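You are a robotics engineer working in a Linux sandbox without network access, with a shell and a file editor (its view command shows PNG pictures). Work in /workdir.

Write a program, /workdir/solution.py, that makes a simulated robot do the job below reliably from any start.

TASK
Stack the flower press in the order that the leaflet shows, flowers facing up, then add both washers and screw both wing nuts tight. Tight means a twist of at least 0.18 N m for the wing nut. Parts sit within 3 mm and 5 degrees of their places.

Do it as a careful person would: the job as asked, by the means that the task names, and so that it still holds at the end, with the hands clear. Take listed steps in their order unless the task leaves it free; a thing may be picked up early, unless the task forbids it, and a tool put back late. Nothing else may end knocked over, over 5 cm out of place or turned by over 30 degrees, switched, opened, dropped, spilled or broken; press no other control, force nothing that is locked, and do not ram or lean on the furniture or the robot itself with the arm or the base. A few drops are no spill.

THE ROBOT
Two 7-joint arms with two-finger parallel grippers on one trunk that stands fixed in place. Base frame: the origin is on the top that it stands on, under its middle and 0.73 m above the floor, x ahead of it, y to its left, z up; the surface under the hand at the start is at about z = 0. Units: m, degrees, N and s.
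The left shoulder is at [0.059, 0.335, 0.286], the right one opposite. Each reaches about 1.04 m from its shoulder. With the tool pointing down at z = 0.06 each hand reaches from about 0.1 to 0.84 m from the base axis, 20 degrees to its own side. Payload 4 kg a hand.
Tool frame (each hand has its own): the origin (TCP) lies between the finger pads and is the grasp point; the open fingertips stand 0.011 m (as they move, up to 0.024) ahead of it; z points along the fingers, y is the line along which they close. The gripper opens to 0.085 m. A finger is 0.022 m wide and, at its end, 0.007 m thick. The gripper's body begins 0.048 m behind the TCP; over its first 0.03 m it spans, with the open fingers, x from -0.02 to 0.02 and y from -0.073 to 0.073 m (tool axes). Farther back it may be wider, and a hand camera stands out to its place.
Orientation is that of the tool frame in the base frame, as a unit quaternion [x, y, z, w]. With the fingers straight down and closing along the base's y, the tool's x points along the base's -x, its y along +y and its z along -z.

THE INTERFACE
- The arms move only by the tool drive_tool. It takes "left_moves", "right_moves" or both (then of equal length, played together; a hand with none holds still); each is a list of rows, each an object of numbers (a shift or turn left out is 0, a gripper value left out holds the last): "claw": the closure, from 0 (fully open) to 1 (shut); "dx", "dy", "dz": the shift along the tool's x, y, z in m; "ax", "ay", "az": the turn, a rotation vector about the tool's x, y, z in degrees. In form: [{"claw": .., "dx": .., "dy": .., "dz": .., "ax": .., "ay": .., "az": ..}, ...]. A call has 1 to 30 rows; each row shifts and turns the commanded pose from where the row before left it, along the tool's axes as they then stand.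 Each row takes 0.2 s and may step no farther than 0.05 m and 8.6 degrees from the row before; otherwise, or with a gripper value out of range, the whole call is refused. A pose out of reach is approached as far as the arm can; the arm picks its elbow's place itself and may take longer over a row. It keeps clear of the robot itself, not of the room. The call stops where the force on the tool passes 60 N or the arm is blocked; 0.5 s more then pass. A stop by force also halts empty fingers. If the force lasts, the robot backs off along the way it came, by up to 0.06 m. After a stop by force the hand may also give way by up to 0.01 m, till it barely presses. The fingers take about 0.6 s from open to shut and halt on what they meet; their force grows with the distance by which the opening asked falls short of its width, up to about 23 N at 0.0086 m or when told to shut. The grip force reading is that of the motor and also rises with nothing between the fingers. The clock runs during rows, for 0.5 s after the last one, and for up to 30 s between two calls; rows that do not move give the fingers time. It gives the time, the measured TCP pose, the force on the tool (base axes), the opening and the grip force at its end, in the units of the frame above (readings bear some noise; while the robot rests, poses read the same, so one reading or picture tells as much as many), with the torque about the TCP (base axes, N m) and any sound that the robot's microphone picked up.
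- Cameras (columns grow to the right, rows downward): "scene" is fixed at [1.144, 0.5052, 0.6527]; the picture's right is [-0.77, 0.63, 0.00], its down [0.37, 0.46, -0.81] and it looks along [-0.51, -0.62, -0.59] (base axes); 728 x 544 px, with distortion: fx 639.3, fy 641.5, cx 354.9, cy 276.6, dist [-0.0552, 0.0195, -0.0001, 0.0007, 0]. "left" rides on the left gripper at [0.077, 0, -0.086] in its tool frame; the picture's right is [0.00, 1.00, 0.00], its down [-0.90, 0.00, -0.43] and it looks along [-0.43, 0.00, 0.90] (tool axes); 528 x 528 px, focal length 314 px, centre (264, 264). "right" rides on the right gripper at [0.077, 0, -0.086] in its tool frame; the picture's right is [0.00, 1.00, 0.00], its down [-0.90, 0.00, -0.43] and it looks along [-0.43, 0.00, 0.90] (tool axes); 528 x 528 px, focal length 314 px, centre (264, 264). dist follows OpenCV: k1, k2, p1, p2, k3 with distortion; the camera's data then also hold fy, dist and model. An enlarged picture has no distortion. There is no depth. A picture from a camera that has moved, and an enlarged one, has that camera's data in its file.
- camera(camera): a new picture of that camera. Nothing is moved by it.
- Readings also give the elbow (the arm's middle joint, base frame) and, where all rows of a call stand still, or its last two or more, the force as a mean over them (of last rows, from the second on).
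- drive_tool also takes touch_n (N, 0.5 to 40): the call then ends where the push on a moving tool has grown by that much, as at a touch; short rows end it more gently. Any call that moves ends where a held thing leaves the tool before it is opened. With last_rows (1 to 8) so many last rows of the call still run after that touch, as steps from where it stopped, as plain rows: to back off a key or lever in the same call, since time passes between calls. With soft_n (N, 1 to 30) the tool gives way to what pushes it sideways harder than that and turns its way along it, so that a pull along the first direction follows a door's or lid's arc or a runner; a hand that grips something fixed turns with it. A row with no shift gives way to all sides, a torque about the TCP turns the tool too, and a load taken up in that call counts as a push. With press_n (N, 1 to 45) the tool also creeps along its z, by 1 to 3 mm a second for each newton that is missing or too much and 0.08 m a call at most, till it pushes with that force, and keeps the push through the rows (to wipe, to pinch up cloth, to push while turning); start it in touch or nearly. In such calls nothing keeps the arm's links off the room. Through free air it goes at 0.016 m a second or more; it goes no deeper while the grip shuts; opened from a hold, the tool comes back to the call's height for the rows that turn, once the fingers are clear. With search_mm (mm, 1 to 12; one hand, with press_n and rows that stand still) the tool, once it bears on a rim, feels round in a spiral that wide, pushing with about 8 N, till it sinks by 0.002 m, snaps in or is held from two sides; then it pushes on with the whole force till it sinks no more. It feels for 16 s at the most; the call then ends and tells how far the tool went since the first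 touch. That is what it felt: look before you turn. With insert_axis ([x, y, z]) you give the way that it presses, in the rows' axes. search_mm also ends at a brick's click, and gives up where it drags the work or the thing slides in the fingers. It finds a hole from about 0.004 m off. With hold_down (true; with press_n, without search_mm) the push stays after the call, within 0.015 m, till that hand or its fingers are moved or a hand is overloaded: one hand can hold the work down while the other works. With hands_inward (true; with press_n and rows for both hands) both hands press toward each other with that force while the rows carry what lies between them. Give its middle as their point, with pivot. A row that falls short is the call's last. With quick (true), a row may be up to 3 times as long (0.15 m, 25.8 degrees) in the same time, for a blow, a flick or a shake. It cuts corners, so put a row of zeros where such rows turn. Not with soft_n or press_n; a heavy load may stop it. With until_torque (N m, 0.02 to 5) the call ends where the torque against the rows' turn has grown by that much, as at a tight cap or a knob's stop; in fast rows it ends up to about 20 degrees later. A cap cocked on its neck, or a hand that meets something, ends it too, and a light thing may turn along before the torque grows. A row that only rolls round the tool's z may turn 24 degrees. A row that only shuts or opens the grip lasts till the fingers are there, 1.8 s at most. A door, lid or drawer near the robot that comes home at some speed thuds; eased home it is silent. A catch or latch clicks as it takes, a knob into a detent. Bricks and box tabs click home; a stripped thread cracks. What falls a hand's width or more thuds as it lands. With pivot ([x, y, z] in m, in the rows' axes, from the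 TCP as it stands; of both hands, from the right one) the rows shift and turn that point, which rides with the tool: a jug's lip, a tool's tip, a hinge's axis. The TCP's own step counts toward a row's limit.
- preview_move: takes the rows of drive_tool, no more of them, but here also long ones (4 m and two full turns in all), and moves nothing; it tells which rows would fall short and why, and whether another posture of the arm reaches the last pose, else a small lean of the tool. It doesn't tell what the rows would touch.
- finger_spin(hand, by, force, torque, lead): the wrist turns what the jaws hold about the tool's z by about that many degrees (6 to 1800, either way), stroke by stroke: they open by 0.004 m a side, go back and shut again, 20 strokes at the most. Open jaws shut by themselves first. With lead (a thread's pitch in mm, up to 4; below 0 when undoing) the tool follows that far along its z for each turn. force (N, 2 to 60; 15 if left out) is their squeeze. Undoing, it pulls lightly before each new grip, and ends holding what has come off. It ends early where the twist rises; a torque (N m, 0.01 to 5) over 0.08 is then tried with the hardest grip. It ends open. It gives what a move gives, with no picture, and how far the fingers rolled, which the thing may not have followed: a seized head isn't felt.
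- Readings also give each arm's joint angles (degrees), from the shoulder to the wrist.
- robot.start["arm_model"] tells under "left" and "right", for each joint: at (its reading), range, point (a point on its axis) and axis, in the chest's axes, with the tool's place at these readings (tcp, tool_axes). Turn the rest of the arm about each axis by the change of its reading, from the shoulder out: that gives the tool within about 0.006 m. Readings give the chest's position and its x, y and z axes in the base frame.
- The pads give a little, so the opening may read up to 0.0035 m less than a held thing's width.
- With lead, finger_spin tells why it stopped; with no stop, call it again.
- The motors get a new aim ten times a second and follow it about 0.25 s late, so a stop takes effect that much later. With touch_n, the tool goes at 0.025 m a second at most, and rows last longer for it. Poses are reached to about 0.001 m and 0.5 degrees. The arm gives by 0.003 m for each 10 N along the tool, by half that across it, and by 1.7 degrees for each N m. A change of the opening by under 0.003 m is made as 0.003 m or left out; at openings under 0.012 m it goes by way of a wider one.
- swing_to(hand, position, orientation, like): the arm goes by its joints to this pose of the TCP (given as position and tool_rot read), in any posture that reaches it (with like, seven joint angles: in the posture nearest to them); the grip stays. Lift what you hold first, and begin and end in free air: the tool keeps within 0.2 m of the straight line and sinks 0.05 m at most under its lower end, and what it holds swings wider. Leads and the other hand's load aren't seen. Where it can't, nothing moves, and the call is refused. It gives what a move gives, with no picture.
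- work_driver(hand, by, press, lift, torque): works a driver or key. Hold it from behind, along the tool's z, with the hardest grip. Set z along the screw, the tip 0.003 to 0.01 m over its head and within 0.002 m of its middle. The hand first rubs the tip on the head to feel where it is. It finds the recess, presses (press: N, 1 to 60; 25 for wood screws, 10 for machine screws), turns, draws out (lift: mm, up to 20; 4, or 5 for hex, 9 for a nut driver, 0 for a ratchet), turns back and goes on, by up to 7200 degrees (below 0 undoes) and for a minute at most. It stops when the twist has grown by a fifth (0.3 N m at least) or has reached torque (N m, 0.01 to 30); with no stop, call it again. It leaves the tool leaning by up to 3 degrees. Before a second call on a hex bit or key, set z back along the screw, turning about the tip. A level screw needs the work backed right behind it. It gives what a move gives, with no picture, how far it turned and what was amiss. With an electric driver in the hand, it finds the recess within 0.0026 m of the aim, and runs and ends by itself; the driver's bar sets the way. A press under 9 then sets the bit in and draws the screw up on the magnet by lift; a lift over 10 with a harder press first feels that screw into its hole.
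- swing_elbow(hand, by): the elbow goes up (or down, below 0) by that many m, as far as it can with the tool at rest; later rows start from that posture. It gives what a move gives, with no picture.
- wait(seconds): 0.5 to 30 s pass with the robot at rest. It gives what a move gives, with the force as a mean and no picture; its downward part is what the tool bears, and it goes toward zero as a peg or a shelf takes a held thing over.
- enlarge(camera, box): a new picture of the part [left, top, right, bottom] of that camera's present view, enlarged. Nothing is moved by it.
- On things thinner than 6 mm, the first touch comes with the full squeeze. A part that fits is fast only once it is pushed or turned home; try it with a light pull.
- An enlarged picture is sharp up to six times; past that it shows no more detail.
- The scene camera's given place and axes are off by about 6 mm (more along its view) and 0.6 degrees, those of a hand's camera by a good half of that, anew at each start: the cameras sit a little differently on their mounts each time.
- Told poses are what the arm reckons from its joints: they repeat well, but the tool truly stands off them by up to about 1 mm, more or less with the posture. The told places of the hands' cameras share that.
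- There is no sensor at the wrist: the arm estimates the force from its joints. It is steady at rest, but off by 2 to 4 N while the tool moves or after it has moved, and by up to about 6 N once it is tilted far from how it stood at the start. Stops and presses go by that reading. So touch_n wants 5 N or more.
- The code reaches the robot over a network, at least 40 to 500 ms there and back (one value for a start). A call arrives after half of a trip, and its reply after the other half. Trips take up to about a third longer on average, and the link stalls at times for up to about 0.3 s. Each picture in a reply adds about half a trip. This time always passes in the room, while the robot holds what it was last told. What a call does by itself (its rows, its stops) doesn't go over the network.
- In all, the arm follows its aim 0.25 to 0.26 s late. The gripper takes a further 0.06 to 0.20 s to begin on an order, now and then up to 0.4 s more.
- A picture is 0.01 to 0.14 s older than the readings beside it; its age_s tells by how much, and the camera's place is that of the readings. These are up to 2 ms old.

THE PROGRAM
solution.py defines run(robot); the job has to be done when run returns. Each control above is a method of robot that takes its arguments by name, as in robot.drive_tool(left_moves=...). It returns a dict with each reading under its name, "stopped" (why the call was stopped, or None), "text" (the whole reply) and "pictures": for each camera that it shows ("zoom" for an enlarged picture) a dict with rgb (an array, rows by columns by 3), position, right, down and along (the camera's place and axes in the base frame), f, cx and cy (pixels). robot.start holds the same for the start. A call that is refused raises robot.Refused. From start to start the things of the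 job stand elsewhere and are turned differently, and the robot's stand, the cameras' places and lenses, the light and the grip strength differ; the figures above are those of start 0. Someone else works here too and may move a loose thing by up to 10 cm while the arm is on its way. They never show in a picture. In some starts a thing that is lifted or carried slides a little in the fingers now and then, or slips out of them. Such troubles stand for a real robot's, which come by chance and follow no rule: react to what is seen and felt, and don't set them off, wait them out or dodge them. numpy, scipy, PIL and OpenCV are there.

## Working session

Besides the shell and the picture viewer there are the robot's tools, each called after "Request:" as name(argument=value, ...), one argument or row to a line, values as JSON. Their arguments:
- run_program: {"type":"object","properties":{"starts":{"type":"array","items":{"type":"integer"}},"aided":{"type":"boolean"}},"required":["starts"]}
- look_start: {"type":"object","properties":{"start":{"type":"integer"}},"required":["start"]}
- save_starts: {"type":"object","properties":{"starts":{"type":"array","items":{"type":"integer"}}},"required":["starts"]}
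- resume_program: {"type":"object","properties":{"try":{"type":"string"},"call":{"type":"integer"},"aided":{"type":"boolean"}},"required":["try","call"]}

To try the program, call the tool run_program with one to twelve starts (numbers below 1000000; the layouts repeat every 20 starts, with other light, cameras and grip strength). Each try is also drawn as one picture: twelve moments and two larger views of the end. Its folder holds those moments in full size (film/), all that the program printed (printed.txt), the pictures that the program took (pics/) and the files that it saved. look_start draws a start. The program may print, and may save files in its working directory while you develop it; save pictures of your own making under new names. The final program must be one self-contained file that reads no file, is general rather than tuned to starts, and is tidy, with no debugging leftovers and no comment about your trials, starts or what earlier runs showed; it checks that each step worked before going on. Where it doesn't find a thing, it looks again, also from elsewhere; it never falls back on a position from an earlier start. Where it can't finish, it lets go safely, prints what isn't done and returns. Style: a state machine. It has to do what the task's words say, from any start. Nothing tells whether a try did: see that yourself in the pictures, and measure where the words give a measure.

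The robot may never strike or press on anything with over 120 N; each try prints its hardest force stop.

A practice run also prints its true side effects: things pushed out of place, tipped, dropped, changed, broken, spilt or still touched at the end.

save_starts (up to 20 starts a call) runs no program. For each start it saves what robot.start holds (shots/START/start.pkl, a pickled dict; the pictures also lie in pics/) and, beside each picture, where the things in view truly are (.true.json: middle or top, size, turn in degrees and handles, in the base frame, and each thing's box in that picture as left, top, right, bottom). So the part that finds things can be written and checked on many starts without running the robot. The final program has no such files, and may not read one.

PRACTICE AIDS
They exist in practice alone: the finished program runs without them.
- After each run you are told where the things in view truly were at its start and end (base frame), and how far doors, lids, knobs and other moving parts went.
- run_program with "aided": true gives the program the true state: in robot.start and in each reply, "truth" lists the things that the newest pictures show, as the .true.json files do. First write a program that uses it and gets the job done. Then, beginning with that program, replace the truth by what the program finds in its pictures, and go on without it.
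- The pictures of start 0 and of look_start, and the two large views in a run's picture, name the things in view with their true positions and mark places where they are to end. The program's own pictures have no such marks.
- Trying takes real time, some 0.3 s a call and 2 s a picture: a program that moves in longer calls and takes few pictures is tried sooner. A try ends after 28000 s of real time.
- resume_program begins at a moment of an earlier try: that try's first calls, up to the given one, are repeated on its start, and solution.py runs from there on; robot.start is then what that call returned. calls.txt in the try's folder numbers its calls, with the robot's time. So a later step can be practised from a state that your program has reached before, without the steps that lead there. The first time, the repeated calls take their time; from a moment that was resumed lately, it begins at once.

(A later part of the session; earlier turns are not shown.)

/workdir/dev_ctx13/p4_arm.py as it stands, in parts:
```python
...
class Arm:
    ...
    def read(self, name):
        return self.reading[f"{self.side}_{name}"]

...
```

```bash
cd /workdir && sed -n 761,1100p dev/p5_job.py
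```

```text
        arm.play(arm.rows_open(0.034, 0.030, 0.026, 0.022, 0.018))
        arm.move(moved(grip, 0.005 * UP))
        arm.play(arm.rows_open(0.0))
        rep(arm, 'wedged')
        arm.play(arm.rows_open(0.017))
        arm.release(NUT_OPENING, CARRY_Z)
        return self.take_nut

    def shift_nut(self):
        self.pick_up(self.loose[0], 0.002, 2 * WING_RADIUS + 0.003)
        return self.put_down

    def lift_nut(self):
        self.pick_up(self.loose[0], *HUB_WIDTHS)
        return self.start_nut

    def start_nut(self):
        """Set the nut on the bolt and turn it half a turn about its own axis under a light push."""
        arm, load, self.turned = self.arm, self.arm.load, 0.0
        plans = list(self.stroke_plans(arm, range(0, 360, 10)))
        for plan in plans:
            plan.poses[0] = bolt_poses(self.bolt, load.frame[:3, 3], plan.poses[0][3], 0.0)[0] + (0, 0, 0.006, 0, 0)
        azimuth = self.go(self.choose(plans)).poses[0][3]
        if not self.sight_bolt(arm.look_closely(self.bolt, 0.014)):
            raise Setback("the bolt is not in sight")
        if self.press_home is None:
            self.press_home = self.room.press
        zoom = arm.look_closely(nut_middle(arm.frame @ load.frame), 0.02)
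        self.update_load(zoom, *find_held_nut(zoom, load.frame))
        if abs(lean_to_level(load.frame)) > 5 or abs(load.frame[0, 3]) > 0.006:
            return self.put_down
        foot = load.frame[:3, 3]
        aim = arm.close_in(pose_with(foot, self.bolt + 0.002 * UP, azimuth), (0.008, 0.004, 0.0))
        arm.move(moved(aim, -0.01 * UP), touch_n=5)
        place = at_height(apply(tool_frame(aim), foot), apply(arm.frame, foot)[2])
        note('nut on the bolt', (place - self.bolt) * 1000)
        if place[2] > BOLT_TOP_Z - 0.001:
            raise Setback("the nut did not go onto the bolt")
        arm.play(arm.rows_to(*[pose_with(foot, place - 0.004 * UP, azimuth - turn) for turn in range(0, 181, 30)]))
        rep(arm, 'started')
        arm.load = None
        self.leave_nut(raised(aim, NUT_VIEW_Z))
        return self.screw_nut

    def leave_nut(self, start):
        """Take the push off the nut, open, and turn back to where the stroke began."""
        arm = self.arm
        turned = (start[3] - pose_of(arm.aim)[3] + 45) % 360 - 45
        rows = arm.rows_relax() + arm.rows_open(NUT_OPENING)
        arm.play(rows + arm.rows_to(raised(pose_of(arm.aim), start[2])) + arm.rows_roll(-turned))

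    def grip_hub(self, pose):
        self.arm.play(self.arm.rows_to(pose) + self.arm.rows_open(0.0))
        if not HUB_WIDTHS[0] < self.arm.opening < HUB_WIDTHS[1]:
            raise Setback("the fingers missed the nut's hub")

    def sight_nut_on_bolt(self):
        """The frame of the nut on the bolt now worked on, or None if it is not seen from three sides."""
        arm, tried, nut = self.arm, [], None
        while nut is None and len(tried) < 3:
            if tried:
                self.go(self.choose([Plan(arm, [np.array([*at_height(self.bolt, NUT_VIEW_Z), azimuth, 0.0])], NUT_OPENING)
                                     for azimuth in range(0, 360, 15) if np.abs(wrap(np.array(tried) - azimuth)).min() > 40]))
            tried.append(arm.pose[3])
            nut = find_nut_on_bolt(arm.look_closely(self.bolt, 0.03), self.bolt, self.seat)
        if nut is not None:
            note('nut on bolt', (nut[:3, 3] - at_height(self.bolt, self.seat)) * 1000, bearing(nut[:3, 0]), tilt_of(nut))
            self.room.press = translated(self.room.press, at_height(nut[:3, 3] - self.bolt, 0.0))
            self.room.post_radius, self.room.post_top = WING_RADIUS, self.seat + NUT_HEIGHT
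            self.nut_heights[self.end] = nut[2, 3] - self.seat
        return nut

    def nut_on_bolt(self):
        nut = self.sight_nut_on_bolt()
        if nut is None:
            raise Setback("the nut is not in sight")
        return nut

    def wings_to_press(self, nut):
        return bearing(nut[:3, 0]) - bearing(self.room.press[:3, 0])

    def plan_stroke(self, nut):
        """Go over the nut with the fingers either side of its wings; gives the poses of the stroke from there."""
        wings = bearing(nut[:3, 0])
        return self.go(self.choose(self.stroke_plans(self.arm, (wings, wings + 180), (180.0, 135.0, 90.0, 45.0)))).poses[1:]

    def screw_nut(self):
        """Look at the nut: one that is as it was when tight is done, one that stands high is run down by a few strokes.

        The hand pushes down as it turns, so that the nut catches the thread and the press stays put.
        """
        arm, nut = self.arm, self.sight_nut_on_bolt()
        if nut is None:
            if self.nut_heights.get(self.end, np.inf) < CAUGHT_HEIGHT:
                self.press_in_doubt = True
                raise Setback("the nut is not in sight")
            self.nut_heights.pop(self.end, None)
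            self.setbacks += 1
            return self.search if self.sight_bolt(arm.look_closely(self.bolt, 0.014)) else self.locate_press
        note('eased', self.wings_to_press(nut), self.tight_at)
        if self.end in self.tight_at:
            eased = wrap(self.wings_to_press(nut) - self.tight_at[self.end], 180)
            return self.step_done() if -10 < eased < EASED_BY else self.hold_press
        height = self.nut_heights[self.end]
        free_turn = min(360 * (height - LOW_HEIGHT) / THREAD_PITCH, FREE_TURN - self.turned)
        free_strokes = 4 if height > CAUGHT_HEIGHT else min(int(free_turn / 180), 4)
        if free_strokes < 1:
            return self.check_press
        poses = self.plan_stroke(nut)
        sweep = poses[0][3] - poses[-1][3]
        for _ in range(free_strokes if sweep > 179 else 1):
            self.grip_hub(poses[0])
            self.turned += sweep
            arm.play(arm.rows_advance(0.008 if height > CAUGHT_HEIGHT else 0.004) + arm.rows_roll(sweep))
            note('stroke', stroke_text(arm))
            self.leave_nut(poses[0])
        arm.move(raised(poses[0], NUT_VIEW_Z))
        return self.screw_nut

    def holding_plans(self):
        """Ways for a slanted hand to press on the far half of the lid that leave the other room for strokes."""
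        room = self.room
        places, far_bolt = apply(room.on_press(room.stack_top), HOLDING_SPOTS * self.end), bolt_top(room.press, -self.end)
        for holder, turner in itertools.permutations(self.arms):
            turns = np.array([plan.poses[1] for plan in self.stroke_plans(turner, range(0, 360, 15), [0.0])])
            if not len(turns):
                continue
            ease, bodies = turner.ease(turns, NUT_OPENING), turner.body(turns, NUT_OPENING)
            poses = np.array([pinch(place, room.stack_top, 0.0, azimuth, lean)
                              for place, azimuth, lean in itertools.product(places, range(0, 360, 15), HOLDING_LEANS)])
            for pose in poses[holder.ease(poses, 0.0) > -0.3]:
                finger = apply(tool_frame(pose), np.outer(np.linspace(-0.02, 0.024, 12), UP)) - far_bolt
                to_far_nut = np.maximum(np.hypot(*finger.T[:2]) - WING_RADIUS, finger[:, 2] + BOLT_TOP_Z - room.post_top).min()
                free = np.minimum(ease, elbow_room(bodies, holder.body(pose[None], 0.0)))
                widest = np.min([np.roll(free, k) for k in range(16)], axis=0).max()
                if to_far_nut > 0.015:
                    yield Plan(holder, [raised(pose, CARRY_Z + 0.015), pose], 0.0, 1.0 - min(widest, 1.0) + 3.0 * (widest < 0))

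    def resight_press(self):
        if not self.sight_press(self.look_over(self.room.press[:3, 3])):
            self.press_in_doubt = True
            raise Setback("the press is not in sight")

    def check_press(self):
        """See where the strokes have left the press, which may have swung round the bolt."""
        bolt = self.bolt
        self.resight_press()
        if gap(bolt, self.bolt) > HOLE_X:
            self.room.press = self.room.on_press(BOARD_Z, 180.0)
        return self.straighten_press if self.press_is_astray() and self.setbacks < 2 else self.hold_press

    def hold_press(self):
        """The press would turn along with a seated nut, so one hand holds it down while the other works."""
        pose = self.go(self.choose(self.holding_plans())).poses[1]
        holder = self.arm
        holder.move(moved(pose, 0.008 * UP))
        self.room.holder, tare = holder, np.array(holder.read("ft_force"))
        self.go_over_nut()
        self.plan_stroke(self.nut_on_bolt())
        if not holder.move(moved(pose, -0.008 * UP), touch_n=6):
            holder.bear_down(HOLDING_FORCE, tare)
        rep(holder, 'holding')
        if abs(holder.pose[2] - pose[2]) > 0.005 or holder.read("ft_force")[2] - tare[2] < HOLDING_FORCE - 8:
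            raise Setback("the fingers did not come down on the lid")
        return self.tighten_nut

    def check_hold(self):
        holder = self.room.holder
        if self.arm.reading[f"{holder.side}_ft_force"][2] < holder.read("ft_force")[2] - HOLDING_FORCE / 2:
            raise Setback("the press is no longer held")

    def let_go_of_press(self):
        if self.room.holder is not None:
            self.arm.park()
            self.arm, self.room.holder = self.room.holder, None
            self.arm.release(0.0, CARRY_Z + 0.015)

    def tighten_nut(self):
        """Give the nut one stroke in steps, which get small once its hub slips between the fingers.

        A tight nut stands still and its wings prise the fingers apart. That takes 0.4 N m or more,
        well over the 0.18 N m asked for, and it also limits the twist.
        """
        arm, holder, (step, small_step) = self.arm, self.room.holder, TIGHTENING_STEPS
        poses, tight = self.plan_stroke(self.nut_on_bolt()), False
        self.grip_hub(poses[0])
        width, tare, sweep = arm.opening, arm.read("torque")[2], poses[0][3] - poses[-1][3]
        while sweep > 1 and not tight:
            arm.play(arm.rows_roll(min(step, sweep)))
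            sweep -= step
            note(stroke_text(arm), 'holder', np.array(arm.reading[f"{self.room.holder.side}_position"]) * 1000, arm.reading[f"{self.room.holder.side}_ft_force"])
            self.check_hold()
            if abs(arm.opening - width) > 0.0002:
                step = small_step
            tight = arm.opening > TIGHT_OPENING or arm.read("torque")[2] - tare > TIGHT_TWIST
        if not tight:
            self.leave_nut(raised(poses[0], NUT_VIEW_Z))
            return self.tighten_nut
        arm.play(arm.rows_roll(-small_step))
        arm.play(arm.rows_relax() + arm.rows_open(NUT_OPENING))
        holder.play(holder.rows_relax() + holder.rows_to(moved(holder.pose, 0.008 * UP)))
        arm.rise(NUT_VIEW_Z)
        return self.check_nut

    def check_nut(self):
        """Note how the tight nut stands. Work on one nut can ease the other, so both come up again."""
        nut = self.nut_on_bolt()
        if nut[2, 3] > self.seat + 0.0015:
            raise Setback("the nut is not down on its washer")
        self.let_go_of_press()
        self.resight_press()
        self.tight_at[self.end] = self.wings_to_press(nut)
        if self.done < MOST_STEPS:
            self.steps[self.done + 1:] = [("nut", -self.end), ("nut", self.end)]
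        return self.step_done()

    # -- states: setting things right

    def ground_goals(self, nut):
        """Places with room all round for a nut, as (frame, cost)."""
        spots = at_height(nut.centre, BOARD_Z) + box_corners(*2 * [np.arange(-0.16, 0.17, 0.01)], [0.0])
        room = np.minimum(self.ground_around(nut)(spots), board_margin(self.room.board, spots) - 0.01)
        room = np.minimum(room, self.room.to_press(spots) - 0.02)
        seen = np.all([nut.view.sees(spots + 0.025 * heading(angle)) for angle in (0, 90, 180, 270)], axis=0)
        costs = 60 * np.maximum(0.042 - room, 0) + 2 * np.linalg.norm(spots - self.room.press[:3, 3], axis=1) + 1.0 * ~seen
        lifted = translated(nut.frame, -at_height(nut.centre, self.room.floor_under(nut.centre)))
        return [(level_frame(spots[k], turn) @ lifted, costs[k]) for k in np.argsort(costs)[:60:3] for turn in range(0, 360, 45)]

    def put_down(self):
        """Lay down what the hand holds: a plate on free rails, a nut on bare board, a washer where it was."""
        arm, load = self.arm, self.arm.load
        kind, opening = load.part.kind, min(arm.opening + 0.014, FULL_OPENING)
        goals = self.ground_goals(load.part) if kind == "nut" else self.rail_goals(kind) if kind in KIT else []
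        plans = []
        for goal, cost in [*goals, (load.part.frame, 8.0)]:
            pose = pose_for(load.frame, goal)
            plans.append(Plan(arm, [raised(pose, max(pose[2] + 0.02, CARRY_Z)), pose], opening, cost, Part(kind, goal)))
        plan = self.go(self.choose(plans))
        arm.move(moved(plan.poses[1], 0.012 * UP))
        arm.move(moved(plan.poses[1], -0.003 * UP), touch_n=5)
        rep(arm, 'put down')
        arm.release(opening, CARRY_Z)
        self.loose.append(plan.part)
        return self.next_step

    def press_is_astray(self):
        if self.press_home is None:
            return False
        drift = invert(self.press_home) @ self.room.press
        return abs(bearing(drift[:3, 0])) > ASTRAY_TURN or np.linalg.norm(drift[:3, 3]) > ASTRAY_SHIFT

    def straighten_press(self):
        """Take the lid by its long edges and slide the press back to where it stood before the nuts went on."""
        room, lid = self.room, Part("lid", self.room.on_press(self.room.stack_top))
        home = self.press_home @ invert(room.press) @ lid.frame
        plans = []
        for arm, side, lean in itertools.product(self.arms, (0, 180), LEANS):
            grip = plate_grip(lid, BOARD_Z, lid.yaw + side, lean, overhang=-0.005)
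            goal = pose_for(invert(tool_frame(grip)) @ lid.frame, home)
            plans.append(Plan(arm, [over(grip), grip, goal, over(goal)], PLATE_OPENING, abs(lean) / 60))
        _, grip, goal, above = self.go(self.choose(plans)).poses
        arm = self.arm
        arm.move(moved(grip, 0.022 * UP))
        if not arm.move(grip, touch_n=6):
            raise Setback("the fingers met something beside the lid")
        arm.play(arm.rows_open(0.0))
        rep(arm, 'on the lid')
        if abs(arm.opening - PLATE_SIZE[1]) > 0.004:
            raise Setback("the fingers missed the lid")
        arm.move(goal, stride=0.005)
        rep(arm, 'straightened')
        arm.release(PLATE_OPENING, above[2])
        room.press = self.press_home
        self.resight_press()
        if self.press_is_astray():
            raise Setback("the press is not back in its place")
        return self.next_step

    def revisit_press(self):
        """Go to where the present step's place on the press can be checked."""
        along = bearing(self.room.press[:3, 0])
        if self.wanted == "nut":
            self.go_over_nut()
            return self.screw_nut
        if self.wanted == "washer":
            self.go(self.choose([Plan(arm, bolt_poses(self.bolt, 0.02 * UP, azimuth, lean)[:1], FULL_OPENING, abs(lean) / 60)
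                                 for arm, azimuth, lean in itertools.product(self.arms, range(0, 360, 30), LEANS) if arm.mount is not None]))
            return self.check_washer
        middle = at_height(self.room.press[:3, 3], BOLT_TOP_Z)
        self.go(self.choose([Plan(arm, [pose_with((0.02, 0.0, 0.085), middle, along + turn, lean)], FULL_OPENING, abs(lean) / 60)
                             for arm, turn, lean in itertools.product(self.arms, range(0, 360, 45), LEANS) if arm.mount is not None]))
        return self.check_stack

    def recover(self):
        """After a setback: try again with what the hand holds or lay it down; with an empty hand, look afresh."""
        arm = self.arm
        if arm.load is not None:
            arm.rise()
            kind = arm.load.part.kind
            if kind != self.wanted or arm.mount is None or self.setbacks % 3 == 0 or kind == "nut" and arm.opening > HUB_WIDTHS[1]:
                self.press_in_doubt = True
                return self.put_down
            return {"washer": self.thread_washer, "nut": self.start_nut}.get(kind, self.thread_plate)
        self.mishap = arm.pose[:3]
        arm.release(min(arm.opening + 0.014, FULL_OPENING), CARRY_Z)
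        self.press_in_doubt |= self.room.holder is not None
        self.let_go_of_press()
        if self.to_calibrate or self.press_in_doubt or self.done == len(self.steps):
            return self.next_step
        return self.revisit_press

    def finish(self):
        """Leave the hands empty and clear, and say what is not done."""
        tidying = [self.put_down] if self.arm.load else []
        tidying += [lambda: self.arm.release(min(self.arm.opening + 0.014, FULL_OPENING), CARRY_Z), self.let_go_of_press]
        tidying += [arm.park for arm in self.arms]
        for tidy in tidying:
            try:
                tidy()
            except (Setback, self.robot.Refused) as setback:
                print(f"Setback: {setback}.")
        if not self.steps:
            print("Not done: the leaflet could not be read, so nothing is assembled.")
        elif self.done < len(self.steps):
            print("Not done:", ", ".join(f"tighten nut {1 + (end < 0)}" if kind == "nut" else f"add {kind}"
                                         for kind, end in dict.fromkeys(self.steps[self.done:])))
        else:
            print("The press is stacked and both wing nuts are tight.")


def run(robot):
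    job = Job(robot)
    job.run(job.next_step)
```

```bash
cd /workdir && ls -d dev_ctx* && cat lg.sh && grep -n "washer" runs/050_start1014/printed.txt | head -5 && awk '/take_washer/{f=1} f{print} /take_nut|search \(.nut/{if(f) exit}' runs/050_start1014/printed.txt | cut -c1-220 | grep -v "^ *q " | head -90
```

```text
dev_ctx11
dev_ctx12a
dev_ctx12b
dev_ctx13
dev_ctx3
dev_ctx4
dev_ctx5
dev_ctx6
dev_ctx7
dev_ctx8
dev_ctx9
#!/bin/sh
cut -c1-170 runs/$1*/printed.txt | grep -v "^     q " | grep -v "stroke \[" | grep -v "holder \[" | grep -v "^     bear" | grep -v "^     stop"
238:> search ('washer', 1) t 382.4 n 290 cpu 57
241:     stock washer 617,-72,15.0 y0 t0 s0.95 | washer 424,120,15.0 y0 t0 s0.71
242:> take_washer ('washer', 1) t 385.5 n 292 cpu 58
245:     stock washer 616,-71,15.0 y0 t0 s0.86
246:     washer [615.62  -70.902  16.6  ] 0.289 89.645 1.0
> take_washer ('washer', 1) t 385.5 n 292 cpu 58
     plan right [ 0.614 -0.075  0.116 50.    10.   ] 1.391
     stock washer 616,-71,15.0 y0 t0 s0.86
     washer [615.62  -70.902  16.6  ] 0.289 89.645 1.0
     plan right [ 0.613 -0.074  0.116 50.    10.   ] 1.344
     washer [615.844 -70.998  16.6  ] 0.186 128.292 1.0
     plan right [ 0.613 -0.074  0.116 50.    10.   ] 1.344
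> lift_washer ('washer', 1) t 397.4 n 303 cpu 59
     grasp r p [612.4 -73.3  34.9] [50.3 10.2] err [-0.9  0.5 -0.1] F [1.5, -0.7, 1.8] w 0.0176  
> thread_washer ('washer', 1) t 400.0 n 305 cpu 59
     plan right [ 0.411  0.004  0.116 50.263 10.247] 0.7
     bolt [0.093 0.335]
     in hand [0.1 1.4 1.1] [ 0.1 -0.9  0. ] 1.0
     entered r p [430.4  24.9  89.6] [50.   9.2] err [ 0.5 -0.1  0. ] F [1.3, -0.4, 0.7] w 0.0176  
     bolt [ 0.08  -0.171]
     in hand [1.6 0.1 3.5] [ 0.7 -1.7 -0. ] 0.845
Setback: the washer did not go over the bolt.
> recover ('washer', 1) t 407.4 n 314 cpu 60
> thread_washer ('washer', 1) t 408.5 n 315 cpu 60
     plan right [  0.421   0.058   0.116 289.996   7.603] 0.745
     bolt [-0.431 -0.549]
     in hand [ 0.1 -0.1 -0.2] [0.3 3.6 0. ] 0.966
     stop r p [430.   33.2  89.7] [-70.3  11.1] err [0.6 0.  3.9] F [0.2, -1.2, 1.0] w 0.0176 stopped in row 1 (right hand): the force on the tool changed by as much as was asked; the  
     entered r p [430.   33.2  89.7] [-70.3  11.1] err [0. 0. 0.] F [0.2, -1.2, 1.0] w 0.0176 stopped in row 1 (right hand): the force on the tool changed by as much as was asked; the  
     felt r p [432.7  34.3  89.4] [-70.   11.1] err [-0.2 -0.4 -1.8] F [1.4, 1.3, 3.6] w 0.0164  
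     bolt [1.232 5.474]
     in hand [-2.7 -0.  -1.3] [-1.4 -2.3 -0. ] 0.821
Setback: the washer did not go over the bolt.
> recover ('washer', 1) t 435.6 n 326 cpu 60
> thread_washer ('washer', 1) t 436.8 n 327 cpu 60
     plan right [  0.423   0.061   0.116 -70.049   8.868] 0.757
     bolt [-1.117 -2.157]
     in hand [ 0.9 -0.   1.2] [ 0.2  2.3 -0. ] 0.982
     stop r p [431.4  34.8  92.9] [-69.7  11.4] err [ 0.8 -0.1  6.6] F [0.0, -1.0, 0.4] w 0.0164 stopped in row 1 (right hand): the force on the tool changed by as much as was asked; the  
     entered r p [431.4  34.8  92.9] [-69.7  11.4] err [0. 0. 0.] F [0.0, -1.0, 0.4] w 0.0164 stopped in row 1 (right hand): the force on the tool changed by as much as was asked; the  
     felt r p [428.3  30.3  89.7] [-69.9  11.2] err [-1.6 -1.8 -1.7] F [0.7, -0.3, 2.5] w 0.0164  
     bolt [-2.576 -1.848]
     in hand [-0.7  0.1 -0.5] [-0.7 -2.8 -0. ] 0.895
Setback: the washer did not go over the bolt.
> recover ('washer', 1) t 461.3 n 338 cpu 61
> put_down ('washer', 1) t 462.4 n 339 cpu 61
     plan right [ 0.615 -0.073  0.116 50.215  8.316] -7.158
     SHORT [ 0.615 -0.073  0.116 50.215  8.316] [ 0.61  -0.078  0.113 49.08   8.517] clock: 466.0
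left_position: [0.3756, 0.6214, 0.37]
left_tool_rot: [0.906, 0.423, -0.002, 0.0]
left_ft_force: [-1.3, 1.9, -3.3]
left_torque: [-0.25, -0.27, -0.01]
left_gripper_width: 0.0688
left_grip_force: 0.0
left_joint angles: [-64.5, 18.9, -32.0, 75.1, 9.9, 89.0, -16.3]
left_elbow: [0.1111, 0.453, 0.685]
right_position: [0.6103, -0.0781, 0.1128]
right_tool_rot: [0.907, 0.414, 0.067, -0.032]
right_ft_force: [1.2, 0.0, 0.5]
right_torque: [0.05, 0.26, 0.05]
right_gripper_width: 0.0164
right_grip_force: 26.4
right_joint angles: [-1.7, 55.4, -50.7, 75.6, 43.5, 60.3, -3.0]
right_elbow: [0.4031, -0.3479, 0.5291]
right joints allow a turn about the tool's z of: [230.0, -190.0]
chest position: [-0
Setback: the right arm fell short.
> recover ('washer', 1) t 466.0 n 340 cpu 61
> thread_washer ('washer', 1) t 466.0 n 340 cpu 61
     plan right [ 0.424 -0.001  0.116 79.08   8.353] 0.436
     bolt [-0.881 -0.514]
     in hand [-0.3  0.  -0.6] [-0.6  0.3 -0. ] 0.982
     stop r p [428.3  26.3  89.4] [79.1  8.5] err [ 0.3 -0.3  1.9] F [0.0, -0.7, 2.0] w 0.0164 stopped in row 1 (right hand): the force on the tool changed by as much as was asked; the  
     entered r p [428.3  26.3  89.4] [79.1  8.5] err [0. 0. 0.] F [0.0, -0.7, 2.0] w 0.0164 stopped in row 1 (right hand): the force on the tool changed by as much as was asked; the  
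     felt r p [429.7  24.8  89.3] [79.   9.2] err [ 0.1 -2.9 -1.8] F [-0.9, 3.4, 4.3] w 0.0164  
     bolt [ 1.36  -1.399]
     in hand [-0.9  0.1 -1.7] [-0.1  1.8  0. ] 0.931
> check_washer ('washer', 1) t 493.9 n 353 cpu 61
     bolt [0.334 0.226]
     washer on the lid [ 0.202 -0.482] 1.159
     STEP DONE 11 job354.pkl
> locate_press ('washer', -1) t 493.9 n 354 cpu 61
     plan right [ 0.477 -0.019  0.258 46.     0.   ] 0.691
     press [ 0.486 -0.013  0.063] 142.616
     stock washer 424,120,15.0 y0 t0 s0.74
> take_washer ('washer', -1) t 495.9 n 356 cpu 63
     plan right [ 0.424  0.12   0.116 50.     0.   ] 1.374
     stock washer 424,119,15.0 y0 t0 s0.80
     washer [424.634 119.817  16.6  ] 0.373 142.279 0.989
     plan right [ 0.425  0.12   0.116 50.     0.   ] 1.487
     washer [424.692 119.877  16.6  ] 0.315 110.525 0.989
     plan right [ 0.425  0.12   0.116 50.     0.   ] 1.486
> lift_washer ('washer', -1) t 506.9 n 366 cpu 64
     grasp r p [425.4 119.7  34.9] [49.8 -0.2] err [ 0.2 -0.6 -0.3] F [-0.1, -0.7, 1.1] w 0.0176  
> thread_washer ('washer', -1) t 510.5 n 368 cpu 64
```

```bash
cd /workdir && awk '/take_washer/{f=1} f{print}' runs/050_start1033/printed.txt | cut -c1-200 | grep -v "^ *q " | grep -v "^ *plan" | head -170
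```

```text
> take_washer ('washer', 1) t 412.2 n 286 cpu 50
     stock washer 389,85,15.0 y0 t0 s0.90
     washer [388.759  84.698  16.6  ] 0.014 -135.146 1.0
     washer [389.319  85.109  16.6  ] 0.048 35.608 1.0
> lift_washer ('washer', 1) t 422.8 n 295 cpu 52
     grasp l p [389.6  84.8  35.2] [-140.    -0.2] err [ 0.3 -0.7  0.1] F [0.3, 0.2, 2.4] w 0.0175  
> thread_washer ('washer', 1) t 426.0 n 297 cpu 52
     bolt [-0.338  0.495]
     in hand [1.8 0.4 1.4] [ 0.6  4.2 -0. ] 0.862
     entered l p [397.2  -4.3  89.1] [-140.1    3.9] err [-0.2 -0.5 -0.3] F [-0.6, -0.1, 1.1] w 0.0175  
     bolt [0.43  0.474]
     in hand [-0.2 -0.   0.5] [ 0.3 -6.4 -0. ] 0.931
> check_washer ('washer', 1) t 436.2 n 307 cpu 52
     bolt [-0.099  0.062]
     washer on the lid [-0.074  0.135] 1.138
     STEP DONE 11 job308.pkl
> take_washer ('washer', -1) t 436.2 n 308 cpu 52
     stock washer 580,-107,15.0 y0 t0 s0.70
     washer [ 580.535 -106.596   16.6  ] 0.132 -149.239 1.0
     washer [ 580.588 -106.471   16.6  ] 0.216 -148.974 1.0
> lift_washer ('washer', -1) t 456.0 n 319 cpu 54
     grasp r p [ 580.7 -106.8   35.2] [50.1  0. ] err [-0.3  0.3 -0.5] F [2.6, -2.9, 0.8] w 0.0175  
> thread_washer ('washer', -1) t 459.0 n 321 cpu 54
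     bolt [ 0.149 -0.884]
     in hand [ 0.6 -0.6  1.2] [ 0.1 -0.8 -0. ] 0.966
     entered r p [489.  -99.   88.7] [50.1 -1.2] err [-0.2 -0.6 -0.2] F [-0.2, -1.5, -0.6] w 0.0175  
     bolt [ 0.041 -0.235]
     in hand [ 2.2 -0.1  2.9] [ 0.3 -2.2  0. ] 0.828
Setback: the washer did not go over the bolt.
> recover ('washer', -1) t 467.7 n 330 cpu 55
> thread_washer ('washer', -1) t 469.2 n 331 cpu 55
     bolt [-0.697 -0.262]
     in hand [-2.1  0.1 -2.5] [-0.4  1.9 -0. ] 1.0
     entered r p [ 489.3 -100.2   88.5] [-69.9  -1.3] err [-0.  -0.6  0.2] F [-0.5, -2.3, -0.4] w 0.0175  
     bolt [-0.05  -0.344]
     in hand [-0.  0. -0.] [0.  0.1 0. ] 0.845
> check_washer ('washer', -1) t 482.1 n 343 cpu 55
     bolt [0.274 0.269]
     washer on the lid [0.231 0.07 ] 1.104
     STEP DONE 12 job344.pkl
> search ('nut', 1) t 482.1 n 344 cpu 55
     stock nut 385,-79,15.2 y-46 t119 s0.57 | nut 329,56,17.0 y8 t0 s0.44
> take_nut ('nut', 1) t 486.0 n 346 cpu 57
     stock nut 329,55,14.7 y10 t90 s0.53 | nut 384,-81,15.2 y-46 t119 s0.37
     nut [0.326 0.055 0.012] 15.092 88.903 0.399 0.711
> stand_nut ('nut', 1) t 502.2 n 353 cpu 62
     wedged r p [325.8  60.3  37.7] [104.5  -0. ] err [0.5 0.7 0.5] F [0.0, -1.0, 3.6] w 0.0129  
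> take_nut ('nut', 1) t 511.8 n 359 cpu 62
     stock nut 385,-79,14.7 y-46 t90 s0.62 | nut 323,74,17.0 y64 t0 s0.50
     nut [0.323 0.075 0.017] 60.982 1.817 0.022 0.96
> lift_nut ('nut', 1) t 523.5 n 366 cpu 66
     grasp r p [323.8  74.4  34.6] [61.1  0.2] err [ 0.4 -0.1 -0.9] F [0.2, -0.9, 0.3] w 0.0136  
> start_nut ('nut', 1) t 526.5 n 368 cpu 66
     bolt [1.039 1.752]
     in hand [ 0.9 -0.7  1.1] [-0.4 -8.1 -4.3] 0.851
> put_down ('nut', 1) t 530.0 n 371 cpu 67
     stop r p [440.6  74.6  34.8] [155.2  -8.2] err [ 0.3 -1.   3.9] F [0.3, -1.6, 1.2] w 0.0136 stopped in row 1 (right hand): the force on the tool changed by as much as was asked; the  
     put down r p [440.6  74.6  34.8] [155.2  -8.2] err [0. 0. 0.] F [0.3, -1.6, 1.2] w 0.0136 stopped in row 1 (right hand): the force on the tool changed by as much as was asked; the  
> take_nut ('nut', 1) t 550.6 n 378 cpu 67
     stock 
> take_nut ('nut', 1) t 552.2 n 380 cpu 67
     stock nut 384,-81,15.2 y-46 t119 s0.63
     nut [ 0.384 -0.08   0.012] -35.018 90.914 0.302 0.922
> shift_nut ('nut', 1) t 566.9 n 389 cpu 71
     grasp r p [384.1 -78.7  36.1] [55.4  0.3] err [0.3 2.4 4.3] F [-0.6, 0.5, 8.2] w 0.0129  
> put_down ('nut', 1) t 570.4 n 391 cpu 71
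     stop r p [ 443.8 -177.9   35.6] [55.4  0.1] err [-0.2  0.7  2.5] F [-0.6, -0.9, 0.8] w 0.0129 stopped in row 1 (right hand): the force on the tool changed by as much as was asked; the  
     put down r p [ 443.8 -177.9   35.6] [55.4  0.1] err [0. 0. 0.] F [-0.6, -0.9, 0.8] w 0.0129 stopped in row 1 (right hand): the force on the tool changed by as much as was asked; the  
> take_nut ('nut', 1) t 577.4 n 396 cpu 72
     stock nut 464,-144,15.2 y146 t119 s0.65
> take_nut ('nut', 1) t 578.8 n 398 cpu 73
     stock nut 465,-143,15.2 y146 t119 s0.71
     nut [ 0.465 -0.145  0.013] 148.753 118.732 0.06 0.845
> stand_nut ('nut', 1) t 591.1 n 405 cpu 77
     wedged r p [ 462.6 -148.7   36.9] [60.7  0.2] err [ 0.2  0.3 -0.1] F [2.5, -1.9, -0.2] w 0.0336  
> take_nut ('nut', 1) t 598.2 n 411 cpu 77
     stock nut 466,-142,15.2 y146 t119 s0.65
     nut [ 0.466 -0.143  0.013] 148.356 118.563 0.075 0.8
> stand_nut ('nut', 1) t 610.7 n 420 cpu 81
     wedged r p [ 463.9 -147.2   36.7] [60.7  0.2] err [0.1 0.2 0.2] F [2.7, 0.8, -0.6] w 0.0336  
> take_nut ('nut', 1) t 617.4 n 426 cpu 81
     stock nut 463,-144,15.2 y146 t119 s0.64
     nut [ 0.462 -0.145  0.011] 149.573 86.789 -0.37 0.755
> shift_nut ('nut', 1) t 629.6 n 435 cpu 85
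     grasp r p [ 462.4 -144.2   34.9] [74.4  0.3] err [-0.5  0.8  3.4] F [0.2, -2.1, 7.7] w 0.0129  
> put_down ('nut', 1) t 632.5 n 437 cpu 85
     stop r p [ 442.5 -184.2   34.7] [74.5  0.2] err [0.  0.1 2.8] F [2.7, -1.4, 2.7] w 0.0129 stopped in row 1 (right hand): the force on the tool changed by as much as was asked; the  
     put down r p [ 442.5 -184.2   34.7] [74.5  0.2] err [0. 0. 0.] F [2.7, -1.4, 2.7] w 0.0129 stopped in row 1 (right hand): the force on the tool changed by as much as was asked; the  
> take_nut ('nut', 1) t 638.8 n 442 cpu 85
     stock nut 439,-197,17.0 y88 t0 s0.42
     nut [ 0.439 -0.198  0.017] 94.911 0.937 0.009 0.96
> lift_nut ('nut', 1) t 651.3 n 451 cpu 89
     grasp r p [ 438.6 -198.2   35. ] [94.9  0.1] err [-0.8 -0.8  0.2] F [1.5, -1.1, 3.2] w 0.0136  
> start_nut ('nut', 1) t 654.4 n 453 cpu 89
     bolt [ 0.029 -0.137]
     in hand [1.  0.6 1.3] [  1.8 -10.1   4.9] 0.846
> put_down ('nut', 1) t 657.2 n 456 cpu 90
     stop r p [ 436.2 -175.    34.8] [135.3  -9.9] err [-0.3  0.4  3.8] F [1.4, -2.0, 1.3] w 0.0123 stopped in row 1 (right hand): the force on the tool changed by as much as was asked; the  
     put down r p [ 436.2 -175.    34.8] [135.3  -9.9] err [0. 0. 0.] F [1.4, -2.0, 1.3] w 0.0123 stopped in row 1 (right hand): the force on the tool changed by as much as was asked; the  
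> take_nut ('nut', 1) t 665.9 n 461 cpu 90
     stock 
Setback: the nut is not where it was seen.
> recover ('nut', 1) t 667.4 n 463 cpu 90
> revisit_press ('nut', 1) t 668.9 n 464 cpu 90
> screw_nut ('nut', 1) t 670.7 n 465 cpu 90
     bolt [ 0.184 -0.336]
> search ('nut', 1) t 683.6 n 472 cpu 94
     stock 
     stock 
     stock nut 444,73,17.0 y112 t0 s0.49
> take_nut ('nut', 1) t 719.9 n 482 cpu 97
     stock nut 443,74,17.0 y104 t0 s0.45
     nut [0.443 0.073 0.017] 147.501 1.754 -0.019 0.94
> lift_nut ('nut', 1) t 733.8 n 489 cpu 101
     grasp l p [443.2  73.1  35. ] [-32.5   0.3] err [-0.2 -0.5 -0.1] F [-0.8, 1.3, 0.6] w 0.0136  
> start_nut ('nut', 1) t 736.7 n 491 cpu 101
     bolt [-0.861 -0.06 ]
     in hand [-0.4 -0.3  0.1] [ 0.2 -1.2  0.5] 0.949
     stop l p [395.4  -5.6  98.3] [10.   0.1] err [-0.1 -0.4  4.7] F [-0.8, 0.8, 3.1] w 0.0136 stopped in row 1 (left hand): the force on the tool changed by as much as was asked; the c 
     nut on the bolt [-0.177  0.74  -2.635]
     started l p [396.   -5.7  97.9] [-170.1    0.2] err [ 0.  -1.   3.6] F [-2.9, 0.9, 6.9] w 0.0136  
> screw_nut ('nut', 1) t 755.2 n 502 cpu 102
     nut on bolt [-0.58  -0.248  4.69 ] 10.404 0.416
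     eased -124.764 {}
     stroke [396.   -6.3  90.4] az -170 F [-4.3, 4.3, 12.4] Tz 0.02 w 13.6  
     stroke [395.4  -6.5  91.6] az -170 F [-1.2, 3.2, 17.1] Tz -0.13 w 13.6  
     stroke [393.9  -5.8  89.2] az -170 F [-4.7, 3.0, 11.3] Tz -0.08 w 12.3  
     stroke [394.5  -6.   90.8] az -170 F [-4.4, 4.6, 15.6] Tz -0.07 w 12.3  
> screw_nut ('nut', 1) t 808.8 n 519 cpu 103
     nut on bolt [-0.467  0.566  3.366] 32.058 1.16
     eased -103.109 {}
     stroke [394.5  -5.3  91.5] az -148 F [-1.6, 2.0, 7.2] Tz 0.00 w 13.6  
     stroke [395.   -4.9  90.1] az -148 F [-1.6, 3.1, 5.1] Tz -0.01 w 13.6  
     stroke [394.9  -5.2  90.6] az -148 F [-2.1, 1.2, 6.7] Tz -0.01 w 13.6  
     stroke [394.5  -5.1  90.4] az -148 F [-1.0, 2.5, 7.4] Tz 0.04 w 13.6  
> screw_nut ('nut', 1) t 862.0 n 536 cpu 105
     nut on bolt [-0.352  0.079  1.738] 35.104 1.073
     eased -100.063 {}
     stroke [393.9  -5.7  91.1] az -145 F [-3.8, 4.4, 5.7] Tz -0.08 w 13.6  
     stroke [394.4  -5.5  91.5] az -145 F [-1.3, 1.5, 6.6] Tz -0.05 w 13.6  
     stroke [395.1  -5.4  91.6] az -145 F [-4.3, 1.4, 6.1] Tz 0.01 w 13.6  
> screw_nut ('nut', 1) t 906.1 n 550 cpu 107
     nut on bolt [ 0.43  -0.082  0.13 ] 38.652 1.12
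     eased -96.515 {}
> check_press ('nut', 1) t 906.1 n 551 cpu 109
     press [ 0.44  -0.053  0.064] 133.778
> hold_press ('nut', 1) t 926.4 n 555 cpu 110
     nut on bolt [ 1.048  0.405 -0.162] 38.827 1.358
     stop r p [ 452.7 -107.6   86.2] [-89.9 -54.9] err [-0.3 -0.3  9. ] F [-0.3, -0.6, 0.4] w 0.0 stopped in row 1 (right hand): the force on the tool changed by as much as was asked; the  
     bear [ 0.485 -0.113 -6.987] [-1.3, -3.1, 16.5] [  0.452  -0.108   0.085 -89.642 -55.411]
     bear [ 0.289 -0.893 -9.947] [-1.0, -2.4, 21.2] [  0.452  -0.107   0.085 -89.789 -55.811]
     holding r p [ 452.  -107.4   84.9] [-89.8 -55.8] err [-0.3  0.9  9.9] F [-1.0, -2.4, 21.2] w 0.0  
> tighten_nut ('nut', 1) t 951.6 n 564 cpu 113
     nut on bolt [ 0.065 -0.35   0.118] 39.097 0.245
     [394.7  -5.4  92. ] az 9 F [-4.1, 1.5, 1.4] Tz 0.07 w 13.6   holder [ 452.2 -107.1   84.9] [-0.8, -1.8, 20.8]
     [394.7  -5.1  92. ] az -21 F [-2.7, 1.8, -0.4] Tz 0.02 w 13.6   holder [ 452.3 -107.1   84.9] [-0.5, -1.7, 20.9]
     [394.9  -5.   91.9] az -51 F [-2.8, 2.9, 0.0] Tz -0.06 w 13.6   holder [ 452.3 -107.1   84.9] [-0.6, -1.9, 20.9]
     [395.   -5.   91.9] az -81 F [-1.8, 4.1, -0.4] Tz -0.05 w 13.6   holder [ 452.3 -107.1   84.9] [-0.4, -1.3, 20.6]
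     [395.2  -5.   91.8] az -111 F [-0.3, 2.8, -0.2] Tz 0.06 w 13.6   holder [ 452.4 -107.1   84.8] [-0.7, -2.3, 21.6]
     [395.3  -5.2  91.8] az -141 F [-2.3, 5.0, 1.2] Tz -0.01 w 13.6   holder [ 452.5 -107.2   84.8] [-0.4, -2.1, 21.2]
> tighten_nut ('nut', 1) t 966.8 n 574 cpu 115
     nut on bolt [ 0.017  0.443 -0.42 ] 39.072 1.344
     [395.   -5.1  91.8] az 9 F [-0.2, 2.0, -0.9] Tz -0.09 w 13.6   holder [ 452.5 -107.    84.8] [-0.5, -1.9, 21.4]
     [395.   -4.9  91.7] az -21 F [0.4, 1.3, 0.0] Tz -0.08 w 13.6   holder [ 452.6 -107.1   84.8] [-0.4, -2.1, 21.2]
     [395.   -4.8  91.6] az -51 F [-1.3, 1.1, -0.6] Tz -0.15 w 13.6   holder [ 452.6 -107.1   84.8] [-0.4, -2.1, 21.3]
     [395.3  -4.8  91.8] az -81 F [-2.2, 3.0, -2.9] Tz -0.10 w 13.6   holder [ 452.6 -107.2   84.8] [-0.3, -2.5, 21.8]
     [395.6  -4.7  91.8] az -111 F [-1.4, 0.1, -3.0] Tz -0.02 w 13.6   holder [ 452.7 -107.2   84.8] [-0.1, -2.1, 21.6]
     [395.4  -4.7  91.5] az -141 F [-1.5, 1.4, -2.4] Tz -0.02 w 13.6   holder [ 452.5 -107.1   84.8] [-0.7, -2.3, 21.4]
> tighten_nut ('nut', 1) t 983.7 n 584 cpu 116
     nut on bolt [ 0.08   0.556 -1.014] 40.734 1.469
```

```bash
cd /workdir && sed -n 305,328p runs/050_start1014/calls.txt | cut -c1-160; ls runs/050_start1014/pics | grep -v json | sed -n '1,400p' | tr '\n' ' ' | cut -c1-300; echo; ls runs/050_start1014/pics | wc -l; cat dev/lib.py; grep -h -A3 "entered [lr] " runs/050_start*/printed.txt runs/048*/printed.txt | grep "in hand" 
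```

```text
305 400.0 s drive_tool
306 402.4 s drive_tool
307 402.5 s enlarge
308 403.5 s drive_tool
309 404.3 s drive_tool
310 405.1 s drive_tool
311 405.8 s drive_tool
312 406.6 s drive_tool
313 407.4 s drive_tool
314 407.5 s enlarge
315 408.5 s drive_tool
316 412.3 s drive_tool
317 412.4 s enlarge
318 413.4 s drive_tool
319 414.2 s drive_tool
320 415.0 s drive_tool
321 415.8 s drive_tool
322 416.6 s drive_tool
323 417.7 s drive_tool
324 434.9 s drive_tool
325 435.6 s drive_tool
326 435.7 s enlarge
327 436.8 s drive_tool
328 437.8 s drive_tool
000_left.png 000_right.png 000_scene.png 006_scene.png 009_left.png 011_left.png 014_left.png 015_zoom.png 016_zoom.png 018_left.png 019_zoom.png 020_zoom.png 023_left.png 024_zoom.png 025_zoom.png 028_left.png 029_zoom.png 030_zoom.png 034_right.png 035_zoom.png 037_zoom.png 039_right.png 040_zoom.

374
import json,sys,glob,pickle,time,os
_d='/workdir/dev'
for _f in sorted(glob.glob(_d+'/p[0-9]*.py')): exec(compile(open(_f).read(),_f,'exec'))
np.set_printoptions(precision=4,suppress=True,linewidth=170)
sys.path.insert(0,_d+'/..')
from mont import mont
def load(f):
    d=json.load(open(f[:-4]+'.json')); d={k:(np.array(v) if isinstance(v,list) else v) for k,v in d.items()}
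    d['rgb']=cv2.imread(f)[:,:,::-1].copy(); return d
def bgr(a): return np.clip(a,0,255).astype(np.uint8)[:,:,::-1].copy()
def draw(im,view,pts,col=(0,255,0),r=1):
    for u in view.project(np.asarray(pts)): 
        if abs(u).max()<5000: cv2.circle(im,(int((u[0]-.5)*16),int((u[1]-.5)*16)),r*16,col,-1,cv2.LINE_AA,4)
def things(i):
    th={}
    for c in ['scene','left','right']:
        for x in json.load(open(f'shots/{i}/pics/000_{c}.true.json'))['things']: th[(x['name'],tuple(x.get('centre',[0])))]=x
    return list(th.values())
STARTS=sorted(int(f.split('/')[1]) for f in glob.glob('shots/*/start.pkl'))
exec(open(_d+'/dbg.py').read())
def layout(i):
    """offline Job for layout i, from the saved truth"""
    i=33 if i==13 else i
    class R: start=pickle.load(open(f'shots/{i}/start.pkl','rb'))
    job=Job(R); T=things(i)
    for k in STARTS:
        if k%20==i%20 and k!=i: T=T+[t for t in things(k) if not any(t['name']==u['name'] and gap(t.get('centre',[9,9]),u.get('centre',[0,0]))<0.01 for u in T)]
    truth_survey(job,[t for t in T if any(w in t['name'] for w in ('press','spacer','blotter','washer','nut')) and 'centre' in t])
    v=View(R.start['pictures']['scene']); job.room.board=find_board(v)
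    if job.room.leaflet is None: job.room.leaflet=find_leaflet(v,job.room.board)
    return job
def terms(self,poses,opening=FULL_OPENING):
    import inspect
    poses = np.atleast_2d(poses)
    joints, elbow, wrist = self.posture(poses)
    slack = np.minimum(joints - self.limits[:, 0], self.limits[:, 1] - joints) - JOINT_MARGIN
    spheres = hand_spheres(opening)
    hand = poses[:, None, :3] + np.einsum("nij,kj->nki", tool_axes(poses[:, 3], poses[:, 4]), spheres[:, :3])
    links = np.stack([a + t * (b - a) for a, b in ((self.shoulder, elbow), (elbow, wrist)) for t in np.linspace(0.25, 1, 6)], axis=1)
    for k in range(len(poses)):
        w=(self.room.to_work(hand[k])-spheres[:,3])[2:]
        print('   ',self.side[0],poses[k].round(3),'q',joints[k].round(),'slack %.0f'%slack[k].min(),'span %.3f'%np.linalg.norm(wrist[k]-self.shoulder),'work %.3f(%d)'%(w.min(),w.argmin()+2),'leaf %.3f'%(self.room.to_leaflet(hand[k])-spheres[:,3]).min(),'links %.3f'%np.minimum(self.room.to_work(links[k]),self.room.to_leaflet(links[k])).min(),'ease %.2f'%self.ease(poses[k],opening)[0])
     in hand [0.3 0.  0.7] [-0.   0.3 -0. ] 0.898
     in hand [ 0.4 -0.   0.6] [ 0.3 -0.5  0. ] 0.776
     in hand [ 0.1 -0.   0.3] [-1.   0.1  0. ] 0.966
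     in hand [ 2.1 -0.2  2.9] [ 0.3 -4.  -0. ] 0.845
     in hand [0.8 0.  1.2] [ 0.3 -0.3  0. ] 0.883
     in hand [1.6 0.1 3.5] [ 0.7 -1.7 -0. ] 0.845
     in hand [-2.7 -0.  -1.3] [-1.4 -2.3 -0. ] 0.821
     in hand [-0.7  0.1 -0.5] [-0.7 -2.8 -0. ] 0.895
     in hand [-0.9  0.1 -1.7] [-0.1  1.8  0. ] 0.931
     in hand [-0.1 -0.1  1.6] [ 0.   1.4 -0. ] 0.828
     in hand [0.7 0.  1. ] [ 0.1 -0.7  0. ] 0.783
     in hand [ 0.7 -0.   1. ] [-0.2 -0.6  0. ] 0.867
     in hand [0.4 0.  0.6] [ 0.1  0.  -0. ] 0.833
     in hand [0.9 0.1 2.1] [ 0.5 -0.1 -0. ] 0.793
     in hand [0.6 0.  0.8] [ 0.1 -0.6 -0. ] 0.847
     in hand [-0.2 -0.   0.5] [ 0.3 -6.4 -0. ] 0.931
     in hand [ 2.2 -0.1  2.9] [ 0.3 -2.2  0. ] 0.828
     in hand [-0.  0. -0.] [0.  0.1 0. ] 0.845
     in hand [ 0.4 -0.   0.5] [ 0.   1.5 -0. ] 0.817
     in hand [-0.1  0.  -0.2] [-0.2  0.9  0. ] 0.898
```

```bash
cd /workdir && python3 -c "
import cv2,numpy as np
ims=[cv2.imread('runs/050_start1014/pics/%d_zoom.png'%k) for k in (307,314,317,326)]
print([i.shape for i in ims])
cv2.imwrite('/tmp/w1014.png',np.vstack([np.hstack(ims[:2]),np.hstack(ims[2:])]))
"; ls runs/050_start1014/*.pkl | head -20
```

```text
runs/050_start1014/job112.pkl
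runs/050_start1014/job136.pkl
runs/050_start1014/job160.pkl
runs/050_start1014/job184.pkl
runs/050_start1014/job208.pkl
runs/050_start1014/job231.pkl
runs/050_start1014/job269.pkl
runs/050_start1014/job290.pkl
runs/050_start1014/job354.pkl
runs/050_start1014/job381.pkl
runs/050_start1014/job579.pkl
runs/050_start1014/job65.pkl
runs/050_start1014/job805.pkl
runs/050_start1014/job832.pkl
runs/050_start1014/job834.pkl
runs/050_start1014/job836.pkl
runs/050_start1014/job89.pkl[ WARN:0@0.012] global loadsave.cpp:275 findDecoder imread_('runs/050_start1014/pics/307_zoom.png'): can't open/read file: check file path/integrity
[ WARN:0@0.024] global loadsave.cpp:275 findDecoder imread_('runs/050_start1014/pics/317_zoom.png'): can't open/read file: check file path/integrity
[ WARN:0@0.024] global loadsave.cpp:275 findDecoder imread_('runs/050_start1014/pics/326_zoom.png'): can't open/read file: check file path/integrity
Traceback (most recent call last):
  File "<string>", line 4, in <module>
    print([i.shape for i in ims])
           ^^^^^^^
AttributeError: 'NoneType' object has no attribute 'shape'
```

View /tmp/w1014.png

```text
The path /tmp/w1014.png does not exist. Please provide a valid path.
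```

```bash
cd /workdir && ls runs/050_start1014/pics | grep png | awk -F_ '$1>=295 && $1<=400' | tr '\n' ' '; grep -c -E "enlarge|camera" runs/050_start1014/calls.txt; awk '$1<=307' runs/050_start1014/calls.txt | grep -c -E "enlarge|camera"; ls runs/050_start1014/pics | grep png | wc -l
```

```text
297_zoom.png 300_right.png 304_right.png 306_right.png 313_right.png 314_zoom.png 315_zoom.png 316_zoom.png 320_zoom.png 322_right.png 326_right.png 328_right.png 331_right.png 332_zoom.png 334_zoom.png 344_zoom.png 351_zoom.png 355_zoom.png 365_zoom.png 368_zoom.png 378_zoom.png 382_zoom.png 391_zoom.png 395_zoom.png 397_right.png 399_right.png 400_zoom.png 184
115
187
```

```bash
cd /workdir && cat >> dev/lib.py <<'EOF'
def pic_of(run,call):
    calls=[int(l.split()[0]) for l in open(f'runs/{run}/calls.txt') if l.split() and l.split()[0].isdigit() and l.split()[-1] in('enlarge','camera')]
    pics=sorted([f for f in glob.glob(f'runs/{run}/pics/*.png') if '/000_' not in f],key=lambda f:int(os.path.basename(f).split('_')[0]))
    return pics[calls.index(call)]
EOF
python3 -c "
exec(open('dev/lib.py').read())
fs=[pic_of('050_start1014',k) for k in (307,314,317,326)]; print(fs)
ims=[cv2.imread(f) for f in fs]
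cv2.imwrite('/tmp/w1014.png',np.vstack([np.hstack(ims[:2]),np.hstack(ims[2:])]))
"
```

```text
['runs/050_start1014/pics/344_zoom.png', 'runs/050_start1014/pics/351_zoom.png', 'runs/050_start1014/pics/355_zoom.png', 'runs/050_start1014/pics/365_zoom.png']
```

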